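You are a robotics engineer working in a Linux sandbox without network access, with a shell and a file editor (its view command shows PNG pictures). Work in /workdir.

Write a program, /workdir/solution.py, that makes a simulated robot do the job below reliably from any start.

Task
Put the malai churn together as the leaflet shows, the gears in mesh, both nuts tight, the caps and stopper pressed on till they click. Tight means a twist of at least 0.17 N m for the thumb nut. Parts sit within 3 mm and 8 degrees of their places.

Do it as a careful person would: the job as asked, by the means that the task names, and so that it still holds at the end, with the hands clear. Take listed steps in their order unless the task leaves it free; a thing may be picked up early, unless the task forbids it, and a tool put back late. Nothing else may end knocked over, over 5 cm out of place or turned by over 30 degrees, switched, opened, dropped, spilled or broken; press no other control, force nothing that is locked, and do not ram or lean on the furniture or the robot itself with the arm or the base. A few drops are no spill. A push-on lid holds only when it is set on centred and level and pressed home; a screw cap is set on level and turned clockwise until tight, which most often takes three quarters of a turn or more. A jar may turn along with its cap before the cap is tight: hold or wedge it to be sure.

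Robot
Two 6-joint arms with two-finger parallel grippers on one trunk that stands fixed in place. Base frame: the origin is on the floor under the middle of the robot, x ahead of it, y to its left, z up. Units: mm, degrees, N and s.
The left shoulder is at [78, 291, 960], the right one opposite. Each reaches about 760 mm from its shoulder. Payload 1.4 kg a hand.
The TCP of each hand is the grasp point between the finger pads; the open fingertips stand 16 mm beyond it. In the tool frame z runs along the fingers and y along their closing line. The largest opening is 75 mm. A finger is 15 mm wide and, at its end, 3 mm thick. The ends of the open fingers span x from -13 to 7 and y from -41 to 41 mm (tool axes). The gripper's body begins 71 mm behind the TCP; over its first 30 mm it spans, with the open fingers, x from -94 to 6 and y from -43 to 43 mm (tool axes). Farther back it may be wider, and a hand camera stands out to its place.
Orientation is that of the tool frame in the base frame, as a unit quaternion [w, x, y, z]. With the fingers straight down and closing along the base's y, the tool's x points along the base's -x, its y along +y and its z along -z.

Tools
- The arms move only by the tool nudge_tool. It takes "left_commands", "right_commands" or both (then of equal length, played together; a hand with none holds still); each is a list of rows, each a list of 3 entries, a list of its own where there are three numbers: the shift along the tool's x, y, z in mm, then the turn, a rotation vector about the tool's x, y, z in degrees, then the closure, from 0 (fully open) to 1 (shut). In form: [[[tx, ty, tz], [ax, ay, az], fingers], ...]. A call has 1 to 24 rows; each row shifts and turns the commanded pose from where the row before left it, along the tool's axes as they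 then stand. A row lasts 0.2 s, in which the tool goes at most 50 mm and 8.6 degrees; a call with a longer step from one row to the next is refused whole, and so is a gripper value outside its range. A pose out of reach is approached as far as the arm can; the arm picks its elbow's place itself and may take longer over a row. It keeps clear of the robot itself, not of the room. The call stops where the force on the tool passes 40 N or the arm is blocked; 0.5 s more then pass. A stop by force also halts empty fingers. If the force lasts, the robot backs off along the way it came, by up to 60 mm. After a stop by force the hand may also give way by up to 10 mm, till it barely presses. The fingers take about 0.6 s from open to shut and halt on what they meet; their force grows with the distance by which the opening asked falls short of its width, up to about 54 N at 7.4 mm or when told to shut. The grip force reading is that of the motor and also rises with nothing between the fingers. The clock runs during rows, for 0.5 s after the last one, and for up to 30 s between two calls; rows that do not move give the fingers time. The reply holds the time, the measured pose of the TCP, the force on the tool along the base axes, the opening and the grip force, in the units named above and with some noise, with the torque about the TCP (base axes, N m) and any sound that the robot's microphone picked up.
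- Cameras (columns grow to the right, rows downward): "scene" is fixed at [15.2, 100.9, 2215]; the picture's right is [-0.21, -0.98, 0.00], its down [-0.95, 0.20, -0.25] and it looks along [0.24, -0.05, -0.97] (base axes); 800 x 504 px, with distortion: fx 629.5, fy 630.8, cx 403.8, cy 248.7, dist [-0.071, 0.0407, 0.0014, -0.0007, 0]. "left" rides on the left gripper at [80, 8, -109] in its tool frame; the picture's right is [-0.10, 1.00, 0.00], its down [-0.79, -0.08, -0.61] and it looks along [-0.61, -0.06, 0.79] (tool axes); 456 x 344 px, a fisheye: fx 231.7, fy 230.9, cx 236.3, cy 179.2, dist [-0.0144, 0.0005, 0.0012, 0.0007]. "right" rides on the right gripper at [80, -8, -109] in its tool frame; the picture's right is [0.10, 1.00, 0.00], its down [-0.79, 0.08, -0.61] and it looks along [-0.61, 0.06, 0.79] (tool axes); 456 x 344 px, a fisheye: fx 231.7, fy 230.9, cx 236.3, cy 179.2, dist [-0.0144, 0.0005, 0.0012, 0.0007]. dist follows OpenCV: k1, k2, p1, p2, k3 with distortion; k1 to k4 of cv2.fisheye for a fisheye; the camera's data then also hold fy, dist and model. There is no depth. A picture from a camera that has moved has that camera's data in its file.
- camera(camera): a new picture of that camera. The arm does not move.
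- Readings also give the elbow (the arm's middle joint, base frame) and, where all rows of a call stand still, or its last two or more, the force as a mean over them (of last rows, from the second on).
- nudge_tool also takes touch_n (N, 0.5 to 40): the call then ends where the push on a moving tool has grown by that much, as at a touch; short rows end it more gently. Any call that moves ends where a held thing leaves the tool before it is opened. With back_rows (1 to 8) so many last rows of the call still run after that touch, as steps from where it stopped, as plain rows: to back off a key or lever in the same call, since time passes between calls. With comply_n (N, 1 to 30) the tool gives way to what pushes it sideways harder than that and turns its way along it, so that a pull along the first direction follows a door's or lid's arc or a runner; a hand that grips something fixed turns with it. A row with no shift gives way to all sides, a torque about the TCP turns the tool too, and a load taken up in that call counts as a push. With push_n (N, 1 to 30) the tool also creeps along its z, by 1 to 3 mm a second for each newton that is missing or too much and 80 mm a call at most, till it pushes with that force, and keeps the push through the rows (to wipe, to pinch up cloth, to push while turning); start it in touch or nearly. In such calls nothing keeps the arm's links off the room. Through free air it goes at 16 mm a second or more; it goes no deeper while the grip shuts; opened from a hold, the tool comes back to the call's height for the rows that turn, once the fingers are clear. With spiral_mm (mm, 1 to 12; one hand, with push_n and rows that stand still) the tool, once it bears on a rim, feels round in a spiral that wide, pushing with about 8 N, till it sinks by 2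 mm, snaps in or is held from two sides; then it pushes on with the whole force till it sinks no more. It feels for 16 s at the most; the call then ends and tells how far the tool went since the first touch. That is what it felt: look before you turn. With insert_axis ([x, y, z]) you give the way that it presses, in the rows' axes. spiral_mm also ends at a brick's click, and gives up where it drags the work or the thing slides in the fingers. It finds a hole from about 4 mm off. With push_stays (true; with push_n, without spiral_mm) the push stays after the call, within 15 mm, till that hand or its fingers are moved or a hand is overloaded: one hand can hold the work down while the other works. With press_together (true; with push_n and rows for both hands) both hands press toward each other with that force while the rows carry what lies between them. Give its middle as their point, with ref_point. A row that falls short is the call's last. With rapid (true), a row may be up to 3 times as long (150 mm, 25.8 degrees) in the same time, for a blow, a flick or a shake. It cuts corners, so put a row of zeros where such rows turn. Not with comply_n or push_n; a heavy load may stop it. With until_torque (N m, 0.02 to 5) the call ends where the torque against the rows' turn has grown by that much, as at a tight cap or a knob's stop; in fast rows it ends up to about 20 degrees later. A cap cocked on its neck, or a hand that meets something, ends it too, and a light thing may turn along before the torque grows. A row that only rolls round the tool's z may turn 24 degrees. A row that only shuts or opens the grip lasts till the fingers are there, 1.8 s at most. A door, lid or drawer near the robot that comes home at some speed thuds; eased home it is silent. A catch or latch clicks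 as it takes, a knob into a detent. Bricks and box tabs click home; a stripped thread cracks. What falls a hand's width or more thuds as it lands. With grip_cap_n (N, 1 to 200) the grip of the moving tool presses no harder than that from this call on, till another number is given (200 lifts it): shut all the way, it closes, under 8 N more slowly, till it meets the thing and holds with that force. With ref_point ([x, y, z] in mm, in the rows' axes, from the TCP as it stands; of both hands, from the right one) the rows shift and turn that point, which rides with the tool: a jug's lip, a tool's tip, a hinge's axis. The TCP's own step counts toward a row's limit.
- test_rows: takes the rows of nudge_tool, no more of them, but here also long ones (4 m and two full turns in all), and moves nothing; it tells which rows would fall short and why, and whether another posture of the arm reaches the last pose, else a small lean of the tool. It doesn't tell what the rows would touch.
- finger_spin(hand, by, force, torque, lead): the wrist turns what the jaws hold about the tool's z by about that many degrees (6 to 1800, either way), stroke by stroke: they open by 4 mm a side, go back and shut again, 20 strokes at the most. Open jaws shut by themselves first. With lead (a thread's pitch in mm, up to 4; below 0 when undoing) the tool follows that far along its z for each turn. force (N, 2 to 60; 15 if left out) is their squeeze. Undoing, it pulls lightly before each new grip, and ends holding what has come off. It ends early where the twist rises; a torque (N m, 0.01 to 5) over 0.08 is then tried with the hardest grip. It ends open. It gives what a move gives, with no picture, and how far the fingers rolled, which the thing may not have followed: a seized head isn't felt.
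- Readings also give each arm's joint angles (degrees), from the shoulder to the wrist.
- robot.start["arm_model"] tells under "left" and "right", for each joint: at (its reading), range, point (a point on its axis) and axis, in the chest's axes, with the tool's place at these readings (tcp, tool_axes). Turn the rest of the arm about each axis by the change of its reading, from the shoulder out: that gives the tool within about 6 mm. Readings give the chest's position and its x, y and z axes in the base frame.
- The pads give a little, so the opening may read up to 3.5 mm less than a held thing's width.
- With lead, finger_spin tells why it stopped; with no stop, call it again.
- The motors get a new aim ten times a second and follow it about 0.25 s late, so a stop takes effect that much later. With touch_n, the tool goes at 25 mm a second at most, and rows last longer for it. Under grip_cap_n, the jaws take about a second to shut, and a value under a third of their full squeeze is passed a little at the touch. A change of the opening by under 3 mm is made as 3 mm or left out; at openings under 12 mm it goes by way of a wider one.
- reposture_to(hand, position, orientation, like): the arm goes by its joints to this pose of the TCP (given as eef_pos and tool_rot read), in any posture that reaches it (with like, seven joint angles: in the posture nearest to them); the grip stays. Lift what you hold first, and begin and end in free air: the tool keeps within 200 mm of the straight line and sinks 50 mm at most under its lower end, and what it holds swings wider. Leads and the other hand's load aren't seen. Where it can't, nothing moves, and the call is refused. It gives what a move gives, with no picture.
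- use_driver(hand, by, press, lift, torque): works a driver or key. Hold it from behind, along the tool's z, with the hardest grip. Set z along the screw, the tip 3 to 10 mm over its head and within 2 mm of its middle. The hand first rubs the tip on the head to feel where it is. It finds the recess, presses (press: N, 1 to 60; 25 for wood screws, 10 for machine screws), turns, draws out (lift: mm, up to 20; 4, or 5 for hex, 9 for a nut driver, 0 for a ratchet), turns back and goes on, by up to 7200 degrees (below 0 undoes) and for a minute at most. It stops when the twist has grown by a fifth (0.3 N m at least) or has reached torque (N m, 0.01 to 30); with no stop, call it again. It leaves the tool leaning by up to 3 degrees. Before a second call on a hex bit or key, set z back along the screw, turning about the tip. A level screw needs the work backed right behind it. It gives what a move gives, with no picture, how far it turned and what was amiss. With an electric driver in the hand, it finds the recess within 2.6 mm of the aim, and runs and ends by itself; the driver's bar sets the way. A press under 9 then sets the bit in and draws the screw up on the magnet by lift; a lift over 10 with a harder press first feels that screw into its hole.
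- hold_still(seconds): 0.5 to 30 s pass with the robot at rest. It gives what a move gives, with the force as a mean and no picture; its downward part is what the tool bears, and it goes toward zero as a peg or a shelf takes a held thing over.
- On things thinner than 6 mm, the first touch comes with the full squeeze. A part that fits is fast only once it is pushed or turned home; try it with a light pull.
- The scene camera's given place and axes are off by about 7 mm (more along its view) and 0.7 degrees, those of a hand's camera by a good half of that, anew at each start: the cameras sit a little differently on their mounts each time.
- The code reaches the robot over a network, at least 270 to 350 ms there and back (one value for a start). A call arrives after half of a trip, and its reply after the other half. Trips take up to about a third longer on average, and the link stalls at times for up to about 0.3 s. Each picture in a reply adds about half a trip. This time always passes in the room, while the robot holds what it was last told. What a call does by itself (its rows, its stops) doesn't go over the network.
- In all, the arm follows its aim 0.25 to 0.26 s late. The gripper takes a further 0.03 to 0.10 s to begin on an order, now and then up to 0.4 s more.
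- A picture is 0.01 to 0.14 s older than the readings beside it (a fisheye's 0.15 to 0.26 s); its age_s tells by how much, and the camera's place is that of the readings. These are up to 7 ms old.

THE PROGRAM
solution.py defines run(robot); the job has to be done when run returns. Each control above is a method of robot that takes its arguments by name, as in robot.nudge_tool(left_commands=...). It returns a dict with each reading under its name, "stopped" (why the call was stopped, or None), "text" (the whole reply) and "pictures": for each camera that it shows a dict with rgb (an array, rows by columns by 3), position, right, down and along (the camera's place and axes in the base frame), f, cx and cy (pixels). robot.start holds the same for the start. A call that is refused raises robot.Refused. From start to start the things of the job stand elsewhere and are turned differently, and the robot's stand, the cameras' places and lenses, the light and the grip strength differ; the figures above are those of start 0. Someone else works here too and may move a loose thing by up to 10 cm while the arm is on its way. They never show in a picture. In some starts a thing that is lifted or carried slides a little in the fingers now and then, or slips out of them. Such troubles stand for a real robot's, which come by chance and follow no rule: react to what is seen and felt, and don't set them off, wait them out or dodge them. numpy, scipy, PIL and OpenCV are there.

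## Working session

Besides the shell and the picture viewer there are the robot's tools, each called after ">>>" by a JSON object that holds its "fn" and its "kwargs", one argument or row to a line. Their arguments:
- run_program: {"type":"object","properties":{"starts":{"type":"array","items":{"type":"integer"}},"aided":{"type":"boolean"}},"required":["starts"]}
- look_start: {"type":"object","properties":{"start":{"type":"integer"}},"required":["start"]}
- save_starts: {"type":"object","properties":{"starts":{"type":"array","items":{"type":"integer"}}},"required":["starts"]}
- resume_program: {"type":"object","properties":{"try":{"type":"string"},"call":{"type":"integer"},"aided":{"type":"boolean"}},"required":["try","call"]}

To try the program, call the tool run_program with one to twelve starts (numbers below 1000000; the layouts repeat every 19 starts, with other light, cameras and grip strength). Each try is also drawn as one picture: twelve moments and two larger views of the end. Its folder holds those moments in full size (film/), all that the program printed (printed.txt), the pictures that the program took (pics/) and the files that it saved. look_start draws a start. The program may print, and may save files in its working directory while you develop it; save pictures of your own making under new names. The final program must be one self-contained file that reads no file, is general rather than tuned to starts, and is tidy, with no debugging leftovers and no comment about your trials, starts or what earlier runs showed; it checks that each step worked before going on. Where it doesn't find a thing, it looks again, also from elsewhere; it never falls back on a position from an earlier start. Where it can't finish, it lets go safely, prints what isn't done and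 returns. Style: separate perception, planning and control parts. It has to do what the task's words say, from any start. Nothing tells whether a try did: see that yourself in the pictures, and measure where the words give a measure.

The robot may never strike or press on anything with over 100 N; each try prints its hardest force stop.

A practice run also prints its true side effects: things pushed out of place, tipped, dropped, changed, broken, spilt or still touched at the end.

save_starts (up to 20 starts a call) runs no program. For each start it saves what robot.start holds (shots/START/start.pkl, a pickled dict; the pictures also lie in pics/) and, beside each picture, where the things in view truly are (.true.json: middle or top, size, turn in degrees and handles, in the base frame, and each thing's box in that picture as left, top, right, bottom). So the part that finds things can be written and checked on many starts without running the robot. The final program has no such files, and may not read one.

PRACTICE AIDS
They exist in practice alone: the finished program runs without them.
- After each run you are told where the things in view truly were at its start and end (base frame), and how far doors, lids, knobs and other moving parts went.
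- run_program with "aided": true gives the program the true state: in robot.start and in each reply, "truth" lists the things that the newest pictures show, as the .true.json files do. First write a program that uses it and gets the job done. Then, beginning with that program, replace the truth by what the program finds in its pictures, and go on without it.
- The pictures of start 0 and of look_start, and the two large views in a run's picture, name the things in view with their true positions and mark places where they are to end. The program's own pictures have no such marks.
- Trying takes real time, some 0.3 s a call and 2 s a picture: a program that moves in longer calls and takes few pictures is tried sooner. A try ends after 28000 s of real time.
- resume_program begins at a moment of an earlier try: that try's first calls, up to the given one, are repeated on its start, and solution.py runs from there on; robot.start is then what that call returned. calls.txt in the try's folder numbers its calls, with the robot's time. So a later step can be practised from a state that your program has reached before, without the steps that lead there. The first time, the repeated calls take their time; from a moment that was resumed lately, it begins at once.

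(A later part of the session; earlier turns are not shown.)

```bash
cd /workdir; cat src/e_survey.py src/f_planning.py
```

```text
# ======================================================================================================
# Perception: the table from above
# ======================================================================================================

class Plan:
    """A level grid, seen from above: rows run along x, columns along y."""

    def __init__(self, low, high, cell):
        self.cell = cell
        self.xy = np.stack(np.meshgrid(*(np.arange(a, b, cell) for a, b in zip(low, high)), indexing="ij"), -1)

    def points(self, z):
        return np.dstack([self.xy, np.full(self.xy.shape[:2], z)])

    def mosaic(self, views, z, image_of):
        """The median of the views' images laid out on the level z, and where any of them is valid."""
        layers = []
        for view in views:
            uv = view.project(self.points(z))
            layers.append(np.where(view.shows(uv), sample(image_of(view), uv), np.inf))
        layers = np.sort(layers, axis=0)
        count = np.isfinite(layers).sum(0)
        middle = np.take_along_axis(layers, np.array([(count - 1) // 2, count // 2]), 0).mean(0)
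        return np.where(count > 0, middle, 0).astype(np.float32), count > 0

    def kernel(self, outline, yaw, half):
        """A mask, half cells to each side, of an outline turned by yaw."""
        corners = np.rint((outline @ rot(EZ * yaw)[:2, :2].T / self.cell + half)[:, ::-1] * 16).astype(np.int32)
        return cv2.fillPoly(np.zeros((2 * half + 1,) * 2, np.uint8), [corners], 1, shift=4).astype(np.float32)

    def contrast(self, image, known, inner, outer, yaw=0.0):
        """For each cell, the image's mean inside the inner outline less its mean between that and the outer one."""
        half = math.ceil(np.linalg.norm(outer, axis=1).max() / self.cell)
        inside, known = self.kernel(inner, yaw, half), known.astype(np.float32)
        total = lambda values, kernel: cv2.filter2D(values, -1, kernel, borderType=cv2.BORDER_CONSTANT)
        mean = lambda kernel: total(image * known, kernel) / (total(known, kernel) + 0.1 * kernel.sum())
        return mean(inside) - mean(self.kernel(outer, yaw, half) * (1 - inside))

    def peak(self, score):
        at = np.unravel_index(np.argmax(score), score.shape)
        return float(score[at]), self.xy[at]


TOP = Plan((100, -760), (950, 760), 5.0)


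def strongest(options):
    return max(options, key=lambda option: option[0])


def find_board(views, side):
    """How clearly the wooden board on that side of the robot (1 left, -1 right) stands out, and the board."""
    wood, known = TOP.mosaic(views, BOARD_TOP, woodness)
    shapes, here = (rectangle(-140, 140, -125, 125), rectangle(-165, 165, -150, 150)), side * TOP.xy[..., 1] > 60
    score, xy, yaw = strongest((*TOP.peak(TOP.contrast(wood, known, *shapes, yaw) * here), yaw) for yaw in range(-40, 41, 4))
    return score, Body("board", BOARD, upright([*xy, TABLE], yaw))


def table_colour(views, boards):
    """The colour of the bare table, sampled behind the boards and between them; it serves as the camera's white."""
    a, b = (board.T[:3, 3] for board in boards)
    P = [(a + b) / 2 + [x, y, 0] for x in range(-140, 141, 20) for y in range(-120, 121, 20) if math.hypot(x, y) > 90]
    P = np.array([p for p in P if min(board.distance(p[None])[0] for board in boards) > 20])
    seen = [sample(view.light, view.project(P)[:, None])[view.shows(view.project(P)), 0] for view in views]
    seen = np.vstack(seen)
    return np.median(seen / seen.sum(1, keepdims=True), axis=0) * np.median(seen.sum(1))


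def find_table_edges(views, boards):
    """The x of the table's front edge and the y of its right edge, where the wall is."""
    bare, known = TOP.mosaic(views, TABLE, lambda view: view.tint("table"))
    x, y = TOP.xy[:, 0, 0], TOP.xy[0, :, 1]
    middle, right = np.mean([board.T[:2, 3] for board in boards], axis=0), boards[1].T[1, 3] - 140

    def onset(profile, places, allowed):
        rise = np.convolve(profile, np.r_[np.ones(8), -np.ones(8)], "same")
        return float(places[np.argmax(np.where(allowed, rise, -np.inf))])

    across, along = (y > right - 60) & (y < middle[1] + 300), np.abs(x - middle[0]) < 140
    front = onset(bare[:, across].mean(1), x, x < middle[0] - 100)
    return front, onset(bare[along].sum(0) / (known[along].sum(0) + 1), y, y < right)


def find_leaflet(views, boards):
    """How clearly the foot of the leaflet stands out behind the boards, and the leaflet."""
    pale, known = TOP.mosaic(views, TABLE + 3, lambda view: view.tint("paper"))
    shapes = rectangle(0, 40, -210, 210), rectangle(-35, 40, -230, 230)
    behind = TOP.xy[..., 0] > min(board.T[0, 3] for board in boards)
    score, xy, yaw = strongest((*TOP.peak(TOP.contrast(pale, known, *shapes, yaw) * behind), yaw) for yaw in range(-30, 31, 2))
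    return score, Body("leaflet", LEAFLET, upright([*xy, TABLE], yaw))


def find_pot(views, low, high):
    """The pot, sought by its rim between two corners, with the share of its edges that the views bear out."""
    plan = Plan(low, high, 2.0)
    steep, known = plan.mosaic(views, TABLE + RIM, steepness)
    _, xy = plan.peak(plan.contrast(steep, known, circle(60.5), circle(70)) * 60.5 ** 2
                      - plan.contrast(steep, known, circle(52.5), circle(70)) * 52.5 ** 2)
    views = nearest(views, [*xy, TABLE + RIM], 5)
    pot = Body("pot", SOLIDS["pot"], upright([*xy, TABLE]))
    fit(pot, views, information([5, 5, 0.3, 0.2, 0.2, 0.01]), reaches=(6, 4, 3))
    _, pot = strongest((support(turned, views, reach=3), turned) for turned in (pot.turned(yaw) for yaw in range(0, 180, 3)))
    return fit(pot, views, information([3, 3, 0.3, 0.2, 0.2, 3]), reaches=(3, 3, 2, 2)), pot


def find_spindle(views, boards):
    """The spindle and its holder near a corner of a board, with the share of their edges that the views bear out."""
    found = []
    for board, x, y in itertools.product(boards, (-HOLDER[0], HOLDER[0]), (-HOLDER[1], HOLDER[1])):
        holder, spindle = (Body(name, SOLIDS[name], board.T @ upright([x, y, 10])) for name in ("holder", "spindle"))
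        score = fit(spindle, nearest(views, spindle.middle, 5), information([2, 2, 0.2, 0.2, 0.2, 0.1]), [holder, spindle],
                    riders=[holder])
        found.append((score, spindle, holder))
    return strongest(found)


def nearest(views, point, count, reach=math.inf):
    """The nearest views that show a point and what is round it."""
    around = np.asarray(point) + 12 * np.array([0 * EX, EX, -EX, EY, -EY])
    distance = lambda view: np.linalg.norm(view.T[:3, 3] - point)
    return sorted((v for v in views if distance(v) < reach and v.shows(v.project(around)).all()), key=distance)[:count]


# ======================================================================================================
# Perception: telling the parts and how they lie
# ======================================================================================================

FLAT = information([4, 4, 0.3, 0.3, 0.3, 15])  # the weights of guesses for a part that stands, and for any other
LOOSE = information([4, 4, 1.5, 10, 10, 15])


def sightings(views, name, world, low, high):
    """Places between two corners where the views show a patch like the named part, the clearest first."""
    kind, plan, level = KINDS[name], Plan(low, high, 2.5), BOARD_TOP + 5
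    tint, known = plan.mosaic(views, level, lambda view: view.tint(kind.colour))
    P = plan.points(level).reshape(-1, 3)
    for body in world.parts:
        known &= (body.distance(P) > 3).reshape(known.shape)
    score = plan.contrast(tint, known, circle(kind.patch), circle(1.3 * kind.patch + 14))
    score *= known & world.on_table(plan.xy)
    for _ in range(8):
        clarity, xy = plan.peak(score)
        if clarity > 0.1:
            yield clarity, np.array([*xy, level])
        score[np.linalg.norm(plan.xy - xy, axis=2) < kind.patch + 9] = 0


def centred(spot, views, name):
    """The middle of the part's coloured patch at a spot."""
    kind, reach = KINDS[name], SOLIDS[name].radius
    plan = Plan(spot[:2] - 1.6 * reach, spot[:2] + 1.6 * reach, max(1.0, reach / 20))
    tint, _ = plan.mosaic(views, spot[2], lambda view: view.tint(kind.colour))
    xy = spot[:2]
    for _ in range(4):
        weights = tint * (np.linalg.norm(plan.xy - xy, axis=2) < 1.1 * reach)
        xy = (np.tensordot(weights, plan.xy, 2) + xy) / (weights.sum() + 1)
    return np.array([*xy, spot[2]])


def ways_to_lie(name, spot, world):
    """Poses in which the part may rest at a spot, each with whether it stands flat."""
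    kind, solid = KINDS[name], SOLIDS[name]
    faces = [rot(EZ * yaw) @ rot(EX * flip) for yaw in kind.yaws for flip in (0, 180)[:1 if kind.two_faced else 2]]
    turns = [(R, True) for R in faces]
    turns += [(rot(EZ * yaw) @ R, False) for R in kind.sides for yaw in range(0, 180 if kind.two_faced else 360, 20)]
    for outward in world.ledges(spot, solid.radius):
        turns += [(rot(np.cross(EZ, outward) * angle) @ R, False) for R in faces for angle in kind.leans]
    for R, flat in turns:
        body = Body(name, solid, pose(spot - R @ kind.centre, R))
        world.set_down(body)
        yield body, flat and world.bears(body)


def likeness(body, views, others):
    """How well the body's silhouette covers its colour in the views (0 to 1)."""
    both, either, into = 0.0, 1.0, inv(body.T)
    steps = np.linspace(-1, 1, 27)
    disc = np.array([(a, b) for a in steps for b in steps if a * a + b * b <= 1])
    for view in views:
        eye = view.T[:3, 3]
        distance = np.linalg.norm(body.middle - eye)
        uv = view.project(body.middle) + disc * (body.solid.radius + 4) * view.focal / distance
        uv = uv[view.shows(uv)]
        if len(uv):
            ends = eye + view.rays(uv) * (distance + body.solid.radius)
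            covered = body.solid.hides(apply(into, ends), apply(into, eye))
            tint = sample(view.tint(KINDS[body.name].colour), uv[:, None])[:, 0]
            for other in others:
                tint[other.solid.hides(apply(inv(other.T), ends), apply(inv(other.T), eye)) & ~covered] = 0
            both, either = both + tint @ covered, either + np.maximum(tint, covered).sum()
    return both / either


def recognise(name, spot, views, world):
    """The named part as it best fits the views at a spot, and a score for that (0 to 1)."""
    kind, spot = KINDS[name], centred(spot, views, name)
    tint = lambda view: view.tint(kind.colour)
    parts = [part for part in world.parts if part.distance(spot[None])[0] < SOLIDS[name].radius + 20]
    others = parts + world.boards
    guesses = sorted(((likeness(body, views, parts) + 0.04 * flat, body, flat) for body, flat in ways_to_lie(name, spot, world)),
                     key=lambda guess: -guess[0])
    fitted = []
    for _, body, flat in guesses[:7] + [guess for guess in guesses[7:] if guess[2]][:2]:
        body.flat = flat
        borne = fit(body, views, FLAT if flat else LOOSE, others, (7, 5, 3, 2, 2), tint=tint)
        fitted.append(((borne + likeness(body, views, parts)) / 2 + 0.03 * flat, body))
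    score, body = strongest(fitted)
    if kind.twins:
        _, twin = strongest((support(twin, views, others), twin) for twin in map(body.turned, kind.twins))
        body.T = twin.T
        score = (fit(body, views, FLAT if body.flat else LOOSE, others, (2, 2)) + likeness(body, views, parts)) / 2
    if kind.two_faced and tilt(body.T) > 90:
        body.T = body.T @ pose(EZ * 2 * kind.centre[2], rot(EX * 180))
    return score, body


# ======================================================================================================
# Planning: free ways and places to look from
# ======================================================================================================

ROOMY = 30.0  # clearances are not told apart beyond this


def gap_between(a, b):
    return (cdist(a[:, :3], b[:, :3]) - a[:, 3:] - b[:, 3]).min()


class World:
    """Everything that is known to stand on the table or in the robot's way."""

    def __init__(self):
        self.fixtures, self.boards, self.parts = [Body("slab", SLAB, pose())], [], []
        self.front, self.wall = 0.0, -490.0  # till the table's edges have been seen, the arms keep near the robot
        self.floor = TABLE + 150  # nothing unknown reaches higher than this

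    @property
    def bodies(self):
        return self.fixtures + self.boards + self.parts

    def near(self, body):
        """The other bodies that may hide some of this one."""
        return [b for b in self.boards + self.parts if b is not body and b.distance(body.middle[None])[0] < body.solid.radius + 30]

    def on_table(self, xy, margin=0.0):
        """Whether these places are on the table, and not behind the leaflet's foot or far from both boards."""
        P = np.concatenate([xy, np.full(xy.shape[:-1] + (1,), TABLE + 5)], -1).reshape(-1, 3)
        near = np.min([board.distance(P) for board in self.boards], axis=0) < 230
        clear = np.min([body.distance(P) for body in self.fixtures], axis=0) > margin
        return (near & clear & (P[:, 0] > self.front + margin) & (P[:, 1] > self.wall + margin)).reshape(xy.shape[:-1])

    def ground(self, P):
        """The height of the table or the board under each point."""
        on = [np.all(np.abs(apply(inv(board.T), P)[:, :2]) < BOARD.high[:2] - 1, axis=1) for board in self.boards]
        return np.where(np.any(on, axis=0), BOARD_TOP, TABLE)

    def set_down(self, body):
        P = apply(body.T, body.solid.points)
        body.T = shifted(body.T, EZ * (self.ground(P) - P[:, 2]).max())

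    def bears(self, body):
        """Whether the ground is right under the body's middle, and not only under its rim."""
        return apply(body.T, body.solid.points)[:, 2].min() < self.ground(body.middle[None])[0] + 1

    def ledges(self, point, reach):
        """The outward directions of the boards' edges that are within reach of a point."""
        for board in self.boards:
            local = apply(inv(board.T), point)
            beyond = np.abs(local[:2]) - BOARD.high[:2]
            for k in (0, 1):
                if abs(beyond[k]) < reach and beyond[1 - k] < reach:
                    yield board.T[:3, k] * np.sign(local[k])

    def clearance(self, balls, ignore=()):
        gap = min(ROOMY, (balls[:, 2] - balls[:, 3]).min() - self.floor, (balls[:, 1] - balls[:, 3]).min() - self.wall - 10)
        for body in self.bodies:
            if body not in ignore:
                near = np.linalg.norm(balls[:, :3] - body.middle, axis=1) - balls[:, 3] < body.solid.radius + gap
                if near.any():
                    gap = min(gap, (body.distance(balls[near, :3]) - balls[near, 3]).min())
        return gap


class Planner:
    """Plans for one arm, with the other arm standing where it is."""

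    def __init__(self, world, arm, width=None, held=None, ignore=()):
        self.world, self.arm, self.kin = world, arm, arm.kin
        self.hand = hand_balls(arm.width if width is None else width)
        self.hand[self.hand[:, 2] < -30, 3] += 3.0
        self.ignore, self.cargo, held = list(ignore), np.zeros((0, 4)), held or arm.held
        if held:
            points = held.body.solid.points
            points = apply(held.T, points[::len(points) // 120 + 1])
            self.cargo = np.c_[points, np.zeros(len(points))]
            self.ignore.append(held.body)
        strangers = arm.rig.other(arm).balls()
        self.strangers = strangers[(strangers[:, 3] > 6) | (np.arange(len(strangers)) % 4 == 0)]

    def clearance(self, q, laden=True):
        T = self.kin.fk(q)
        hand = np.vstack([carried(T, self.hand)] + [carried(T, self.cargo)] * laden)
        upper, fore = self.kin.link_balls(q)
        balls = np.vstack([hand, fore])
        return min(self.world.clearance(balls, self.ignore), gap_between(balls, self.strangers) - 8.0,
                   gap_between(hand, upper) + 8.0)

    def straight(self, A, B, step=15.0):
        """Postures along a straight line of the tool, or None."""
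        x = difference(B, A)
        count = math.ceil(max(np.linalg.norm(x[:3]) / step, np.linalg.norm(x[3:]) / 5, 1))
        leg = [self.kin.ik(nudged(A, x * k / count), 0.0) for k in range(1, count + 1)]
        return None if any(q is None for q in leg) else leg

    def sweep(self, a, b):
        """Postures between two postures."""
        count = math.ceil(max(np.abs(b - a)[:3].max() / 2.5, np.abs(b - a).max() / 7, 1))
        return [a + (b - a) * k / count for k in range(1, count + 1)]

    def raised(self, q, height):
        """A leg from the posture up to a height; it draws the hand in where that is out of reach."""
        T = self.kin.fk(q)
        if height < T[2, 3] + 5:
            return []
        inward = unit((self.kin.foot - T[:3, 3]) * [1, 1, 0])
        for pull in (0, 20, -20, 45, -45, 80, 130):
            leg = self.straight(T, shifted(T, inward * pull + EZ * (height - T[2, 3])))
            if leg:
                return leg
        return None

    def route(self, goal, margin=15.0):
        """Legs that bring the arm to the goal posture by the lowest free way, or None."""
        start = self.arm.q
        ends = [min(margin, self.clearance(q)) - 2.0 for q in (start, goal)]
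        free = lambda leg, gap: all(self.clearance(q) >= gap for q in leg[::-1])
        low = min(self.kin.fk(q)[2, 3] for q in (start, goal))
        for height in low + np.array([0, 25, 50, 80, 110, 140, 180, 230, 290]):
            up, down = self.raised(start, height), self.raised(goal, height)
            if up is None or down is None:
                continue
            across = self.sweep((up or [start])[-1], (down or [goal])[-1])
            short = np.abs(across[-1] - start).max() < 8
            if free(across, min(ends) if short else margin - 2.0) and free(up, ends[0]) and free(down, ends[1]):
                return [leg for leg in (up, across, down[-2::-1] + [goal] if down else []) if leg]
        return None

    def viewpoint(self, target, bearing, slope=32.0, distances=(140, 165, 200, 250), gap=22.0):
        """A posture from which the camera sees the target, looking along the bearing and slope degrees off plumb."""
        outward = heading(target - self.kin.foot)
        for distance, swerve in itertools.product(distances, (0, 20, -20)):
            ray = rot(EZ * (bearing + swerve)) @ rot(-EY * slope) @ -EZ
            for lean, turn in itertools.product((slope - 22, slope - 32, slope - 12), (0, 0.35, 0.7)):
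                yaw = bearing + swerve + turn * wrap(outward - bearing - swerve)
                R = rot(EZ * yaw) @ rot(-EY * lean) @ DOWN
                q = self.kin.ik(pose(target - ray * distance - R @ self.arm.mount[:3, 3], R))
                if q is not None and self.clearance(q) >= gap:
                    return q
        return None
```

```bash
cd /workdir; cat src/g_control.py src/h_job.py
```

```text
# ======================================================================================================
# Control
# ======================================================================================================

class Trouble(Exception):
    """A step did not go as planned; the job looks again and tries anew."""


class Friction:
    """Learns by how many degrees each joint's aim must lead it to make it move, up or down, under a given load."""

    USUAL = np.array([[0.43, 0, 0, 0], [0.34, 0.15, -0.03, 0], [0.86, 0.04, 0.02, -0.28], [1.1, 0.27, -0.08, 0],
                      [0.99, 0.38, -0.19, 0], [0.9, 0, 0, 0]])

    def __init__(self):
        self.terms = self.USUAL.copy()
        self.doubt = np.tile(np.diag(np.array([0.12, 0.015, 0.015, 0.1]) ** 2), (6, 1, 1))

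    @staticmethod
    def features(way, load):
        return np.c_[way, way * np.abs(load), load, np.ones(6)]

    def lead(self, way, load):
        """The way is 1 or -1 for a joint that is to move, and 0 for one that is to rest without strain."""
        return (self.terms * self.features(way, load)).sum(1)

    def learn(self, way, load, lead):
        misses = np.clip(lead - self.lead(way, load), -0.5, 0.5)
        for j, f in enumerate(self.features(way, load)):
            if way[j]:
                self.doubt[j, 3, 3] += 0.02 ** 2
                gain = self.doubt[j] @ f / (f @ self.doubt[j] @ f + 0.17 ** 2)
                self.terms[j] += gain * misses[j]
                self.doubt[j] -= np.outer(gain, f @ self.doubt[j])


def row_count(A, B, shift=45.0, turn=8.0):
    x = difference(B, A)
    return max(np.linalg.norm(x[:3]) / shift, np.linalg.norm(x[3:]) / turn)


class Arm:
    """One arm: its joints as read (q), its joints as last told (aim), and ways to move it in spite of friction."""

    STIFFNESS = np.radians([80.0, 80.0, 80.0, 4.7, 4.7, 4.4])  # N m a degree
    WINDUP = np.array([0.18, 0.07, 0.04, 0.13, 0.17, 0.08])  # how far a moving link trails its motor

    def __init__(self, rig, hand, start):
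        self.rig, self.hand = rig, hand
        self.kin = Kinematics(start["arm_model"][hand], np.round(start["chest position"], -1))
        self.friction = Friction()
        self.read(start)
        self.aim, self.closure = self.reading.copy(), 0.0
        self.q, self.way = self.reading.copy(), np.zeros(6)
        self.held, self.burden, self.white = None, 0.0, None
        self.breakaway = np.array([1.7, 1.7, 1.2])
        self.mount = inv(self.kin.nominal(self.reading)) @ camera_pose(start["pictures"][hand])

    # --- readings ---

    def read(self, reply):
        """Takes the joint angles, made finer by the tool's pose, which is given with more digits."""
        q = np.array(reply[self.hand + "_joint angles"])[REAL_JOINTS]
        T = pose(reply[self.hand + "_eef_pos"], Rotation.from_quat(np.roll(reply[self.hand + "_tool_rot"], -1)).as_matrix())
        weights = 1 / np.array([0.06, 0.06, 0.06, 0.05, 0.05, 0.05])
        A = np.vstack([self.kin.jacobian(q) * weights[:, None], np.eye(6) / 0.035])
        misfit = np.concatenate([difference(T, self.kin.nominal(q)) * weights, np.zeros(6)])
        self.reading = q + np.linalg.lstsq(A, misfit, rcond=None)[0]
        self.width = reply[self.hand + "_width"]
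        self.force = np.array(reply.get(self.hand + "_mean force", reply[self.hand + "_ft_force"]))

    def settle_reading(self):
        """The motors run ahead of the links by their backlash and wind-up."""
        strain = self.aim - self.reading
        self.q = self.reading - np.array([0, 0.06, 0.04, 0.12, 0.16, 0.1]) * strain
        self.q[0] -= 0.18 * math.tanh(strain[0] / 0.12)

    @property
    def T(self):
        return self.kin.fk(self.q)

    def balls(self):
        return np.vstack([carried(self.T, hand_balls(self.width)), *self.kin.link_balls(self.q)])

    def strain_for(self, q, force):
        """How far the aim must lead the joints for the TCP to exert a force."""
        return np.degrees(self.kin.jacobian(q)[:3].T @ force) / 1000 / self.STIFFNESS

    def lead(self, q, way):
        return self.friction.lead(way, self.kin.gravity(q)) + self.strain_for(q, EZ * self.burden)

    # --- moves ---

    def send(self, aims, **options):
        """Plays the aims, one a row."""
        rows, ends, last = [], [], self.aim
        for aim in aims:
            count = max(1, math.ceil(row_count(self.kin.nominal(last), self.kin.nominal(aim), 48.0, 8.3)))
            ends += [last + (aim - last) * k / count for k in range(1, count + 1)]
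            last = aim
        poses = [self.kin.nominal(q) for q in [self.aim] + ends]
        for A, B in zip(poses, poses[1:]):
            step = inv(A) @ B
            rows.append([step[:3, 3].tolist(), rotvec(step[:3, :3]).tolist(), self.closure])
        for k in range(0, len(rows), 24):
            self.aim = ends[k:k + 24][-1]
            reply = self.rig.call("nudge_tool", **{self.hand + "_commands": rows[k:k + 24]}, **options)
            if reply["stopped"] or "out of reach" in reply["text"]:
                self.regain()
                raise Trouble(f"the {self.hand} arm fell short: {reply['stopped'] or 'out of reach'}")
        return reply

    def regain(self):
        """After a call that ended early the aim is not known; this sets it anew."""
        self.aim = self.reading.copy()
        self.settle_reading()

    def follow(self, *legs, pace=1.0, free=True):
        """Moves along each leg (a list of postures), easing in and out; pace is a share of the top speed."""
        aims, way, last = [], np.zeros(6), self.q
        for leg in legs:
            leg = np.array([last, *leg])
            poses = [self.kin.nominal(q) for q in leg]
            marks = np.cumsum([0] + [row_count(A, B, 40 * pace, 7.2 * pace) + 1e-6 for A, B in zip(poses, poses[1:])])
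            count = math.ceil(marks[-1] + min(4.0, 1.5 + 2 * math.sqrt(marks[-1])))
            speeds = np.minimum(np.minimum(np.arange(1, count + 1) / 2, (np.arange(count, 0, -1) / 4) ** 1.5), 1)
            stops = np.cumsum(speeds) / speeds.sum() * marks[-1]
            if aims and len(aims) + count > 22:
                self.send(aims)
                aims = []
            for q in np.array([np.interp(stops, marks, column) for column in leg.T]).T:
                way = np.clip(way + 10 * (q - last), -1, 1)
                aims.append(q + self.lead(q, way) + self.WINDUP * way)
                last = q
        self.way = way
        self.send(aims + aims[-1:])
        if free and not self.held:
            moved = np.abs(leg[-1] - leg[len(leg) // 2 - 1]) > 1.5
            self.friction.learn(way * (np.abs(way) == 1) * moved, self.kin.gravity(last), self.aim - self.reading)

    def resting_aim(self):
        """An aim under which no joint creeps: the wrist slack, the other joints half strained."""
        return self.reading + self.lead(self.q, self.way * [0.55, 0.15, 0.0, 0, 0, 0])

    def relax(self):
        self.send([self.resting_aim()])

    def trim(self, point, goal, turn=None, within=0.35):
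        """Taps the wrist till a point of the tool is plumb over the goal and the tool has turned by turn degrees."""
        start = self.T
        for _ in range(7):
            T = self.T
            left = 0.0 if turn is None else turn - difference(T, start)[5]
            miss = (goal - apply(T, point))[:2]
            if np.linalg.norm(miss) < within and abs(left) < 0.4:
                return True
            J = self.kin.jacobian(self.q, point)[[0, 1, 5], 3:]
            steps = np.linalg.solve(J, [*miss, left])
            way = np.sign(steps) * (np.abs(steps) * np.maximum(np.linalg.norm(J[:2], axis=0), 0.5) > 0.5 * within)
            rest, before = self.resting_aim(), self.q
            tap = way * (self.breakaway + np.minimum(np.abs(steps), 1.5) / 0.45)
            self.send([rest + [0, 0, 0, *tap], rest + [0, 0, 0, *(way * np.abs(steps) / 2)]])
            done = (self.q - before)[3:]
            log('   trim', miss, steps, done, (self.q - before)[:3], self.breakaway)  #D
            self.breakaway += np.clip(way * (steps - done), -0.3, 0.3) * (np.abs(steps) < 0.8)
        return False

    def drift(self, point):
        """How a point of the tool goes for each millimetre of a dip."""
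        way = self.kin.jacobian(self.q, point)[:3, 1]
        return way / -way[2]

    def dip(self, depth, point=(0, 0, 0)):
        """Lowers the tool by the shoulder alone, which keeps what has been trimmed. Returns how far it sank."""
        height = apply(self.T, point)[2]
        self.way[1] = 1.0
        rest, aim = self.resting_aim(), self.resting_aim()
        aim[1] = self.reading[1] + self.lead(self.q, self.way)[1] - depth / self.kin.jacobian(self.q, point)[2, 1]
        count = 2 + math.ceil(depth / 3)
        self.send([rest + (aim - rest) * (1 - (1 - k / count) ** 1.6) for k in range(1, count + 1)])
        return height - apply(self.T, point)[2]

    def press(self, force):
        """Presses down with a force that grows slowly, and eases off again. Tells whether something clicked."""
        rest = self.reading + self.lead(self.q, np.zeros(6))
        pressing = self.reading + self.lead(self.q, np.array([0, 1, 1, 0, 0, 0])) + self.strain_for(self.q, -EZ * force)
        heard = self.send([rest + (pressing - rest) * min(k / 8, 1) for k in range(1, 10)])["text"].partition("heard:")[2]
        log('   press', force, self.force, self.T[:3, 3], 180 - tilt(self.T), self.width, heard)  #D
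        self.way = np.zeros(6)
        aim, rest = self.aim, self.resting_aim()
        self.send([aim + (rest - aim) * k / 4 for k in range(1, 5)])
        return "snap" in heard or "click" in heard

    def wiggle(self, point, radius, twist):
        """Stirs a point of the tool round by the wrist and twists the tool to and fro, while the arm bears down."""
        J, rest = self.kin.jacobian(self.q, point)[[0, 1, 5], 3:], self.aim
        aims = []
        for a in np.radians(np.arange(0, 630, 45)):
            steps = np.linalg.solve(J, [radius * math.cos(a), radius * math.sin(a), twist * math.sin(a * 4 / 7)])
            aims.append(rest + [0, 0, 0, *(steps + 1.1 * np.tanh(steps / 0.15))])
        self.send(aims + [rest])

    def open_to(self, width):
        self.closure = float(np.clip(1 - width / OPEN, 0, 1))
        self.send([self.aim])

    def look(self):
        picture = self.rig.call("camera", camera=self.hand)["pictures"][self.hand]
        return View(picture, self, self.rig.other(self).balls())


class Rig:
    """The robot: both arms, kept up to date from each reply."""

    def __init__(self, robot):
        self.robot = robot
        self.arms = [Arm(self, hand, robot.start) for hand in HANDS]

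    def other(self, arm):
        return self.arms[1 - self.arms.index(arm)]

    def call(self, name, **arguments):
        reply = getattr(self.robot, name)(**arguments)
        if name != "camera":
            if "heard" in reply["text"] or reply["stopped"]: log('   !!', reply["stopped"], reply["text"].partition("heard:")[2])  #D
            for arm in self.arms:
                arm.read(reply)
                arm.settle_reading()
        return reply




# ======================================================================================================
# The job
# ======================================================================================================

class Place:
    """Where a part goes: onto the host at xy and the height z, by way of mouths, each a (host, height of its top)."""

    def __init__(self, part, host, xy, z, mouths, yaws=range(0, 360, 15), drop=0.0, press=0.0):
        self.part, self.host, self.xy, self.z, self.mouths = part, host, xy, z, mouths
        self.yaws, self.drop, self.press = list(yaws), drop, press

    def seat(self, yaw, above=0.0):
        return self.host.T @ upright((*self.xy, self.z + above), yaw)

    def mouth(self, k, yaw, above=0.0):
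        host, top = self.mouths[k]
        return pose(apply(host.T, (*self.xy, top + above)), self.seat(yaw)[:3, :3])


class Job:
    def __init__(self, rig, world):
        self.rig, self.world = rig, world
        self.assembly, self.hosts, self.views = [], {}, []

    def planner(self, arm, **options):
        return Planner(self.world, arm, **options)

    def travel(self, arm, q, margin=15.0):
        legs = None if q is None else self.planner(arm).route(q, margin)
        if legs is None:
            raise Trouble(f"no free way for the {arm.hand} arm")
        arm.follow(*legs)

    def glide(self, arm, T, pace=0.5, free=True):
        leg = self.planner(arm).straight(arm.T, T)
        if leg is None:
            raise Trouble(f"the {arm.hand} arm cannot go straight on")
        arm.follow(leg, pace=pace, free=free)

    def rate(self, planner, T, rise):
        """How well the tool can stand at T and come there from T shifted by rise; None if it can't."""
        q, high, near = (planner.kin.ik(shifted(T, d)) for d in (0 * EZ, rise, 4 * unit(rise)))
        if q is None or high is None or near is None or planner.clearance(q, False) < -1.2:
            return None
        room = min(planner.clearance(near, False), planner.clearance(high, False))
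        limits = planner.kin.limits
        slack = min(np.minimum(p - limits[:, 0], limits[:, 1] - p).min() for p in (q, high))
        return None if room < 1.0 else min(room, 6.0) + min(slack, 20) / 5 - abs(q[5]) / 40 - max(0, 35 - q[2]) / 10

    def choose(self, arm, place):
        part, hold = place.part, HOLDS[place.part.name]
        picker = self.planner(arm, width=hold.width + 12, ignore=[part])
        placer = self.planner(arm, width=hold.width + 8, ignore=[part])
        best, rated = None, {}
        for turn in hold.yaws:
            grip = hold.grip(turn)
            T = part.T @ grip
            first = self.rate(picker, T, -30 * T[:3, 2])
            for yaw in place.yaws if first is not None else ():
                T = place.seat(yaw, place.drop) @ grip
                key = tuple(np.round(T[:3, [0, 3]].ravel(), 2))
                if key not in rated:
                    rated[key] = self.rate(placer, T, place.mouth(0, yaw, 30)[:3, 3] - place.seat(yaw, place.drop)[:3, 3])
                if rated[key] is not None and (best is None or first + rated[key] > best[0]):
                    best = first + rated[key], grip, yaw
        return best

    def pick(self, arm, part, grip, hold):
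        arm.open_to(hold.width + 12)
        T = part.T @ grip
        self.travel(arm, arm.kin.ik(shifted(T, -30 * T[:3, 2])))
        before = part.T
        score = fit(part, [arm.look()], information([4, 4, 0.3, 0.3, 0.3, 8]), self.world.near(part), (7, 5, 3, 2, 2))
        log('pick', part.name, 'score %.2f' % score, difference(part.T, before))  #D
        T = part.T @ grip
        self.glide(arm, shifted(T, EZ * 1.5))
        arm.relax()
        log(' at', difference(arm.T, T))  #D
        arm.trim(EZ * 8, apply(T, EZ * 8), within=1.2)
        for _ in range(5):
            high = arm.T[2, 3] - T[2, 3]
            if high <= hold.slack[1]:
                break
            log(' dip', high, arm.dip(high))  #D
        guess = inv(arm.T) @ part.T
        arm.open_to(0)
        log(' closed', difference(arm.T, T), arm.width, hold.width)  #D
        guess = shifted(guess, -EY * apply(guess, (*hold.at, hold.tips + 4))[1])
        arm.held, arm.burden = Held(part, guess), WEIGHTS.get(part.name, 0.0)
        self.glide(arm, shifted(arm.T, EZ * 35), free=False)
        self.see_held(arm.look(), hold, [2, 0.3, 0.7, 0.6, 2, 3])

    def see_held(self, view, hold, spread):
        held = view.held
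        held.body.T = guess = view.tool @ held.T
        lever = guess[:3, :3] @ (*hold.at, hold.tips + 5)
        score = fit(held.body, [view], information(spread, view.tool[:3, :3], lever), reaches=(5, 3, 2, 2), slop=VIEW_SLOP / 10)
        before, held.T = held.T, inv(view.tool) @ held.body.T
        log(' held %.2f' % score, difference(held.T, before), 'now', held.T[:3, 3], rotvec(swing(-EZ, held.T[:3, 2])))  #D
        return score

    def borne_by(self, host):
        return [b for part, h in self.hosts.items() if h is host for b in (part, *self.borne_by(part))]

    def refit(self, body, views, weight, guess, riders=(), reaches=(3, 2, 2)):
        before = body.T
        score = fit(body, views, weight, self.assembly, reaches, guess, riders=riders)
        move([b for b in self.borne_by(body) if b not in riders], body.T @ inv(before))
        return score

    def see_churn(self, view, wide=False):
        named = {b.name: b for b in self.assembly}
        pot, lid, spindle = (named.get(name) for name in ("pot", "lid", "spindle"))
        before = pot.T
        level = upright((*pot.T[:2, 3], TABLE), heading(pot.T[:3, 0]))
        score = self.refit(pot, [view], information([4, 4, 1, 0.3, 0.3, 4]), level, [lid] if lid else [], (8, 5, 3, 2, 2) if wide else (3, 2, 2))
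        move(self.views, pot.T @ inv(before))
        self.views = self.views[-2:] + [view]
        log(' pot %.2f' % score, difference(pot.T, before), pot.T[:3, 3])  #D
        if lid:
            score = self.refit(lid, self.views, information([0.4, 0.4, 0.2, 0.1, 0.1, 0.4]), None)
            log(' lid %.2f' % score, difference(inv(pot.T) @ lid.T, pose()))  #D
        if spindle:
            weight = information([0.4, 0.4, 0.2, 1, 1, 5], None, COLLAR * EZ)
            guess = pose(apply(pot.T, EZ * (SOCKET_TOP - COLLAR)), swing(spindle.T[:3, 2], pot.T[:3, 2]) @ spindle.T[:3, :3])
            score = self.refit(spindle, self.views, weight, guess, reaches=(4, 3, 2, 2))
            log(' spindle %.2f' % score, difference(inv(pot.T) @ spindle.T, pose()), 'top', apply(inv(pot.T) @ spindle.T, EZ * SPINDLE_TOP))  #D

    def enter(self, arm, place, k, yaw):
        hold = HOLDS[place.part.name]
        self.glide(arm, place.mouth(k, yaw, 5) @ inv(arm.held.T), free=False)
        arm.relax()
        for attempt in range(3):
            view = arm.look()
            self.see_held(view, hold, [0.5, 0.2, 0.3, 0.3, 0.5, 1])
            self.see_churn(view)
            point, mouth, now = arm.held.T[:3, 3], place.mouth(k, yaw), arm.T @ arm.held.T
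            gap = now[2, 3] - mouth[2, 3]
            goal = mouth[:3, 3] - arm.drift(point) * gap
            turn = difference(mouth, now)[5] if len(place.yaws) < 12 else 0.0
            log(' hover gap %.1f' % gap, 'miss', (goal - now[:3, 3])[:2], 'turn', difference(mouth, now)[3:])  #D
            if np.linalg.norm((goal - now[:3, 3])[:2]) < 0.5 and abs(turn) < 0.5 or attempt == 2:
                break
            arm.trim(point, goal, turn)
        depth = lambda: mouth[2, 3] - apply(arm.T, point)[2]
        full = mouth[2, 3] - place.seat(yaw)[2, 3]
        enough = min(5.0, full - 2.0)
        for more in (2, 4, 7, 10):
            arm.dip(enough + more - depth(), point)
            log(' dip to %.1f of %.1f' % (depth(), enough), arm.force)  #D
            if depth() >= enough:
                return
        arm.look()  #D
        for radius, twist in ((1.0, 6), (2.0, 14)):
            arm.wiggle(point, radius, twist)
            log(' wiggled to %.1f of %.1f' % (depth(), enough), arm.force)  #D
            if depth() >= enough:
                return

    def lower(self, arm, T):
        """Goes down to T in stages, so that the force stays low if the part sticks."""
        for _ in range(8):
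            above = arm.T[2, 3] - T[2, 3]
            self.glide(arm, shifted(T, EZ * max(0.0, above - 24)), 0.3, False)
            sank = above - (arm.T[2, 3] - T[2, 3])
            log(' lower', above, sank, arm.force)  #D
            if above <= 24 or sank < 12:
                break

    def mount_part(self, arm, place):
        part, hold = place.part, HOLDS[place.part.name]
        plan = self.choose(arm, place)
        if plan is None:
            raise Trouble(f"no way to take the {part.name}")
        _, grip, yaw = plan
        self.pick(arm, part, grip, hold)
        self.travel(arm, arm.kin.ik(place.mouth(0, yaw, 28) @ inv(arm.held.T)))
        view = arm.look()
        self.see_held(view, hold, [1, 0.2, 1, 0.3, 1.5, 1])
        self.see_churn(view, True)
        for k in range(len(place.mouths)):
            self.enter(arm, place, k, yaw)
        self.lower(arm, place.seat(yaw, place.drop - 2) @ inv(arm.held.T))
        log(' DOWN', difference(arm.T @ arm.held.T, place.seat(yaw)), arm.force)  #D
        if place.press:
            arm.look()
            for force in (8, 14, 20, 26):
                clicked = arm.press(force)
                log(' PRESSED', difference(arm.T @ arm.held.T, place.seat(yaw)), arm.force)  #D
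                if clicked:
                    break
        arm.look()
        if part.name == "nut":
            self.tighten(arm, place, yaw)
        arm.relax()
        arm.held, arm.burden = None, 0.0
        arm.open_to(hold.width + 8)
        part.T = place.seat(yaw)
        self.assembly.append(part)
        self.hosts[part] = place.host
        self.glide(arm, shifted(arm.T, EZ * (place.mouth(0, yaw, 22)[2, 3] - part.T[2, 3])), free=False)
        self.views = []
        view = arm.look()
        self.see_churn(view, True)
        before = part.T
        score = self.refit(part, [view], information([0.5, 0.5, 4, 0.5, 0.5, 4]), None, reaches=(6, 4, 3, 2, 2))
        log('PLACED', part.name, '%.2f' % score, difference(part.T, before))  #D

    def tighten(self, arm, place, yaw):
        for k in range(2):
            reply = self.rig.call("finger_spin", hand=arm.hand, by=900, force=15, torque=0.25, lead=1.0)
            log(' SPIN', reply["stopped"], reply["text"][-700:])  #D
            arm.regain()
            arm.look()
        arm.closure = 1 - arm.width / OPEN
```

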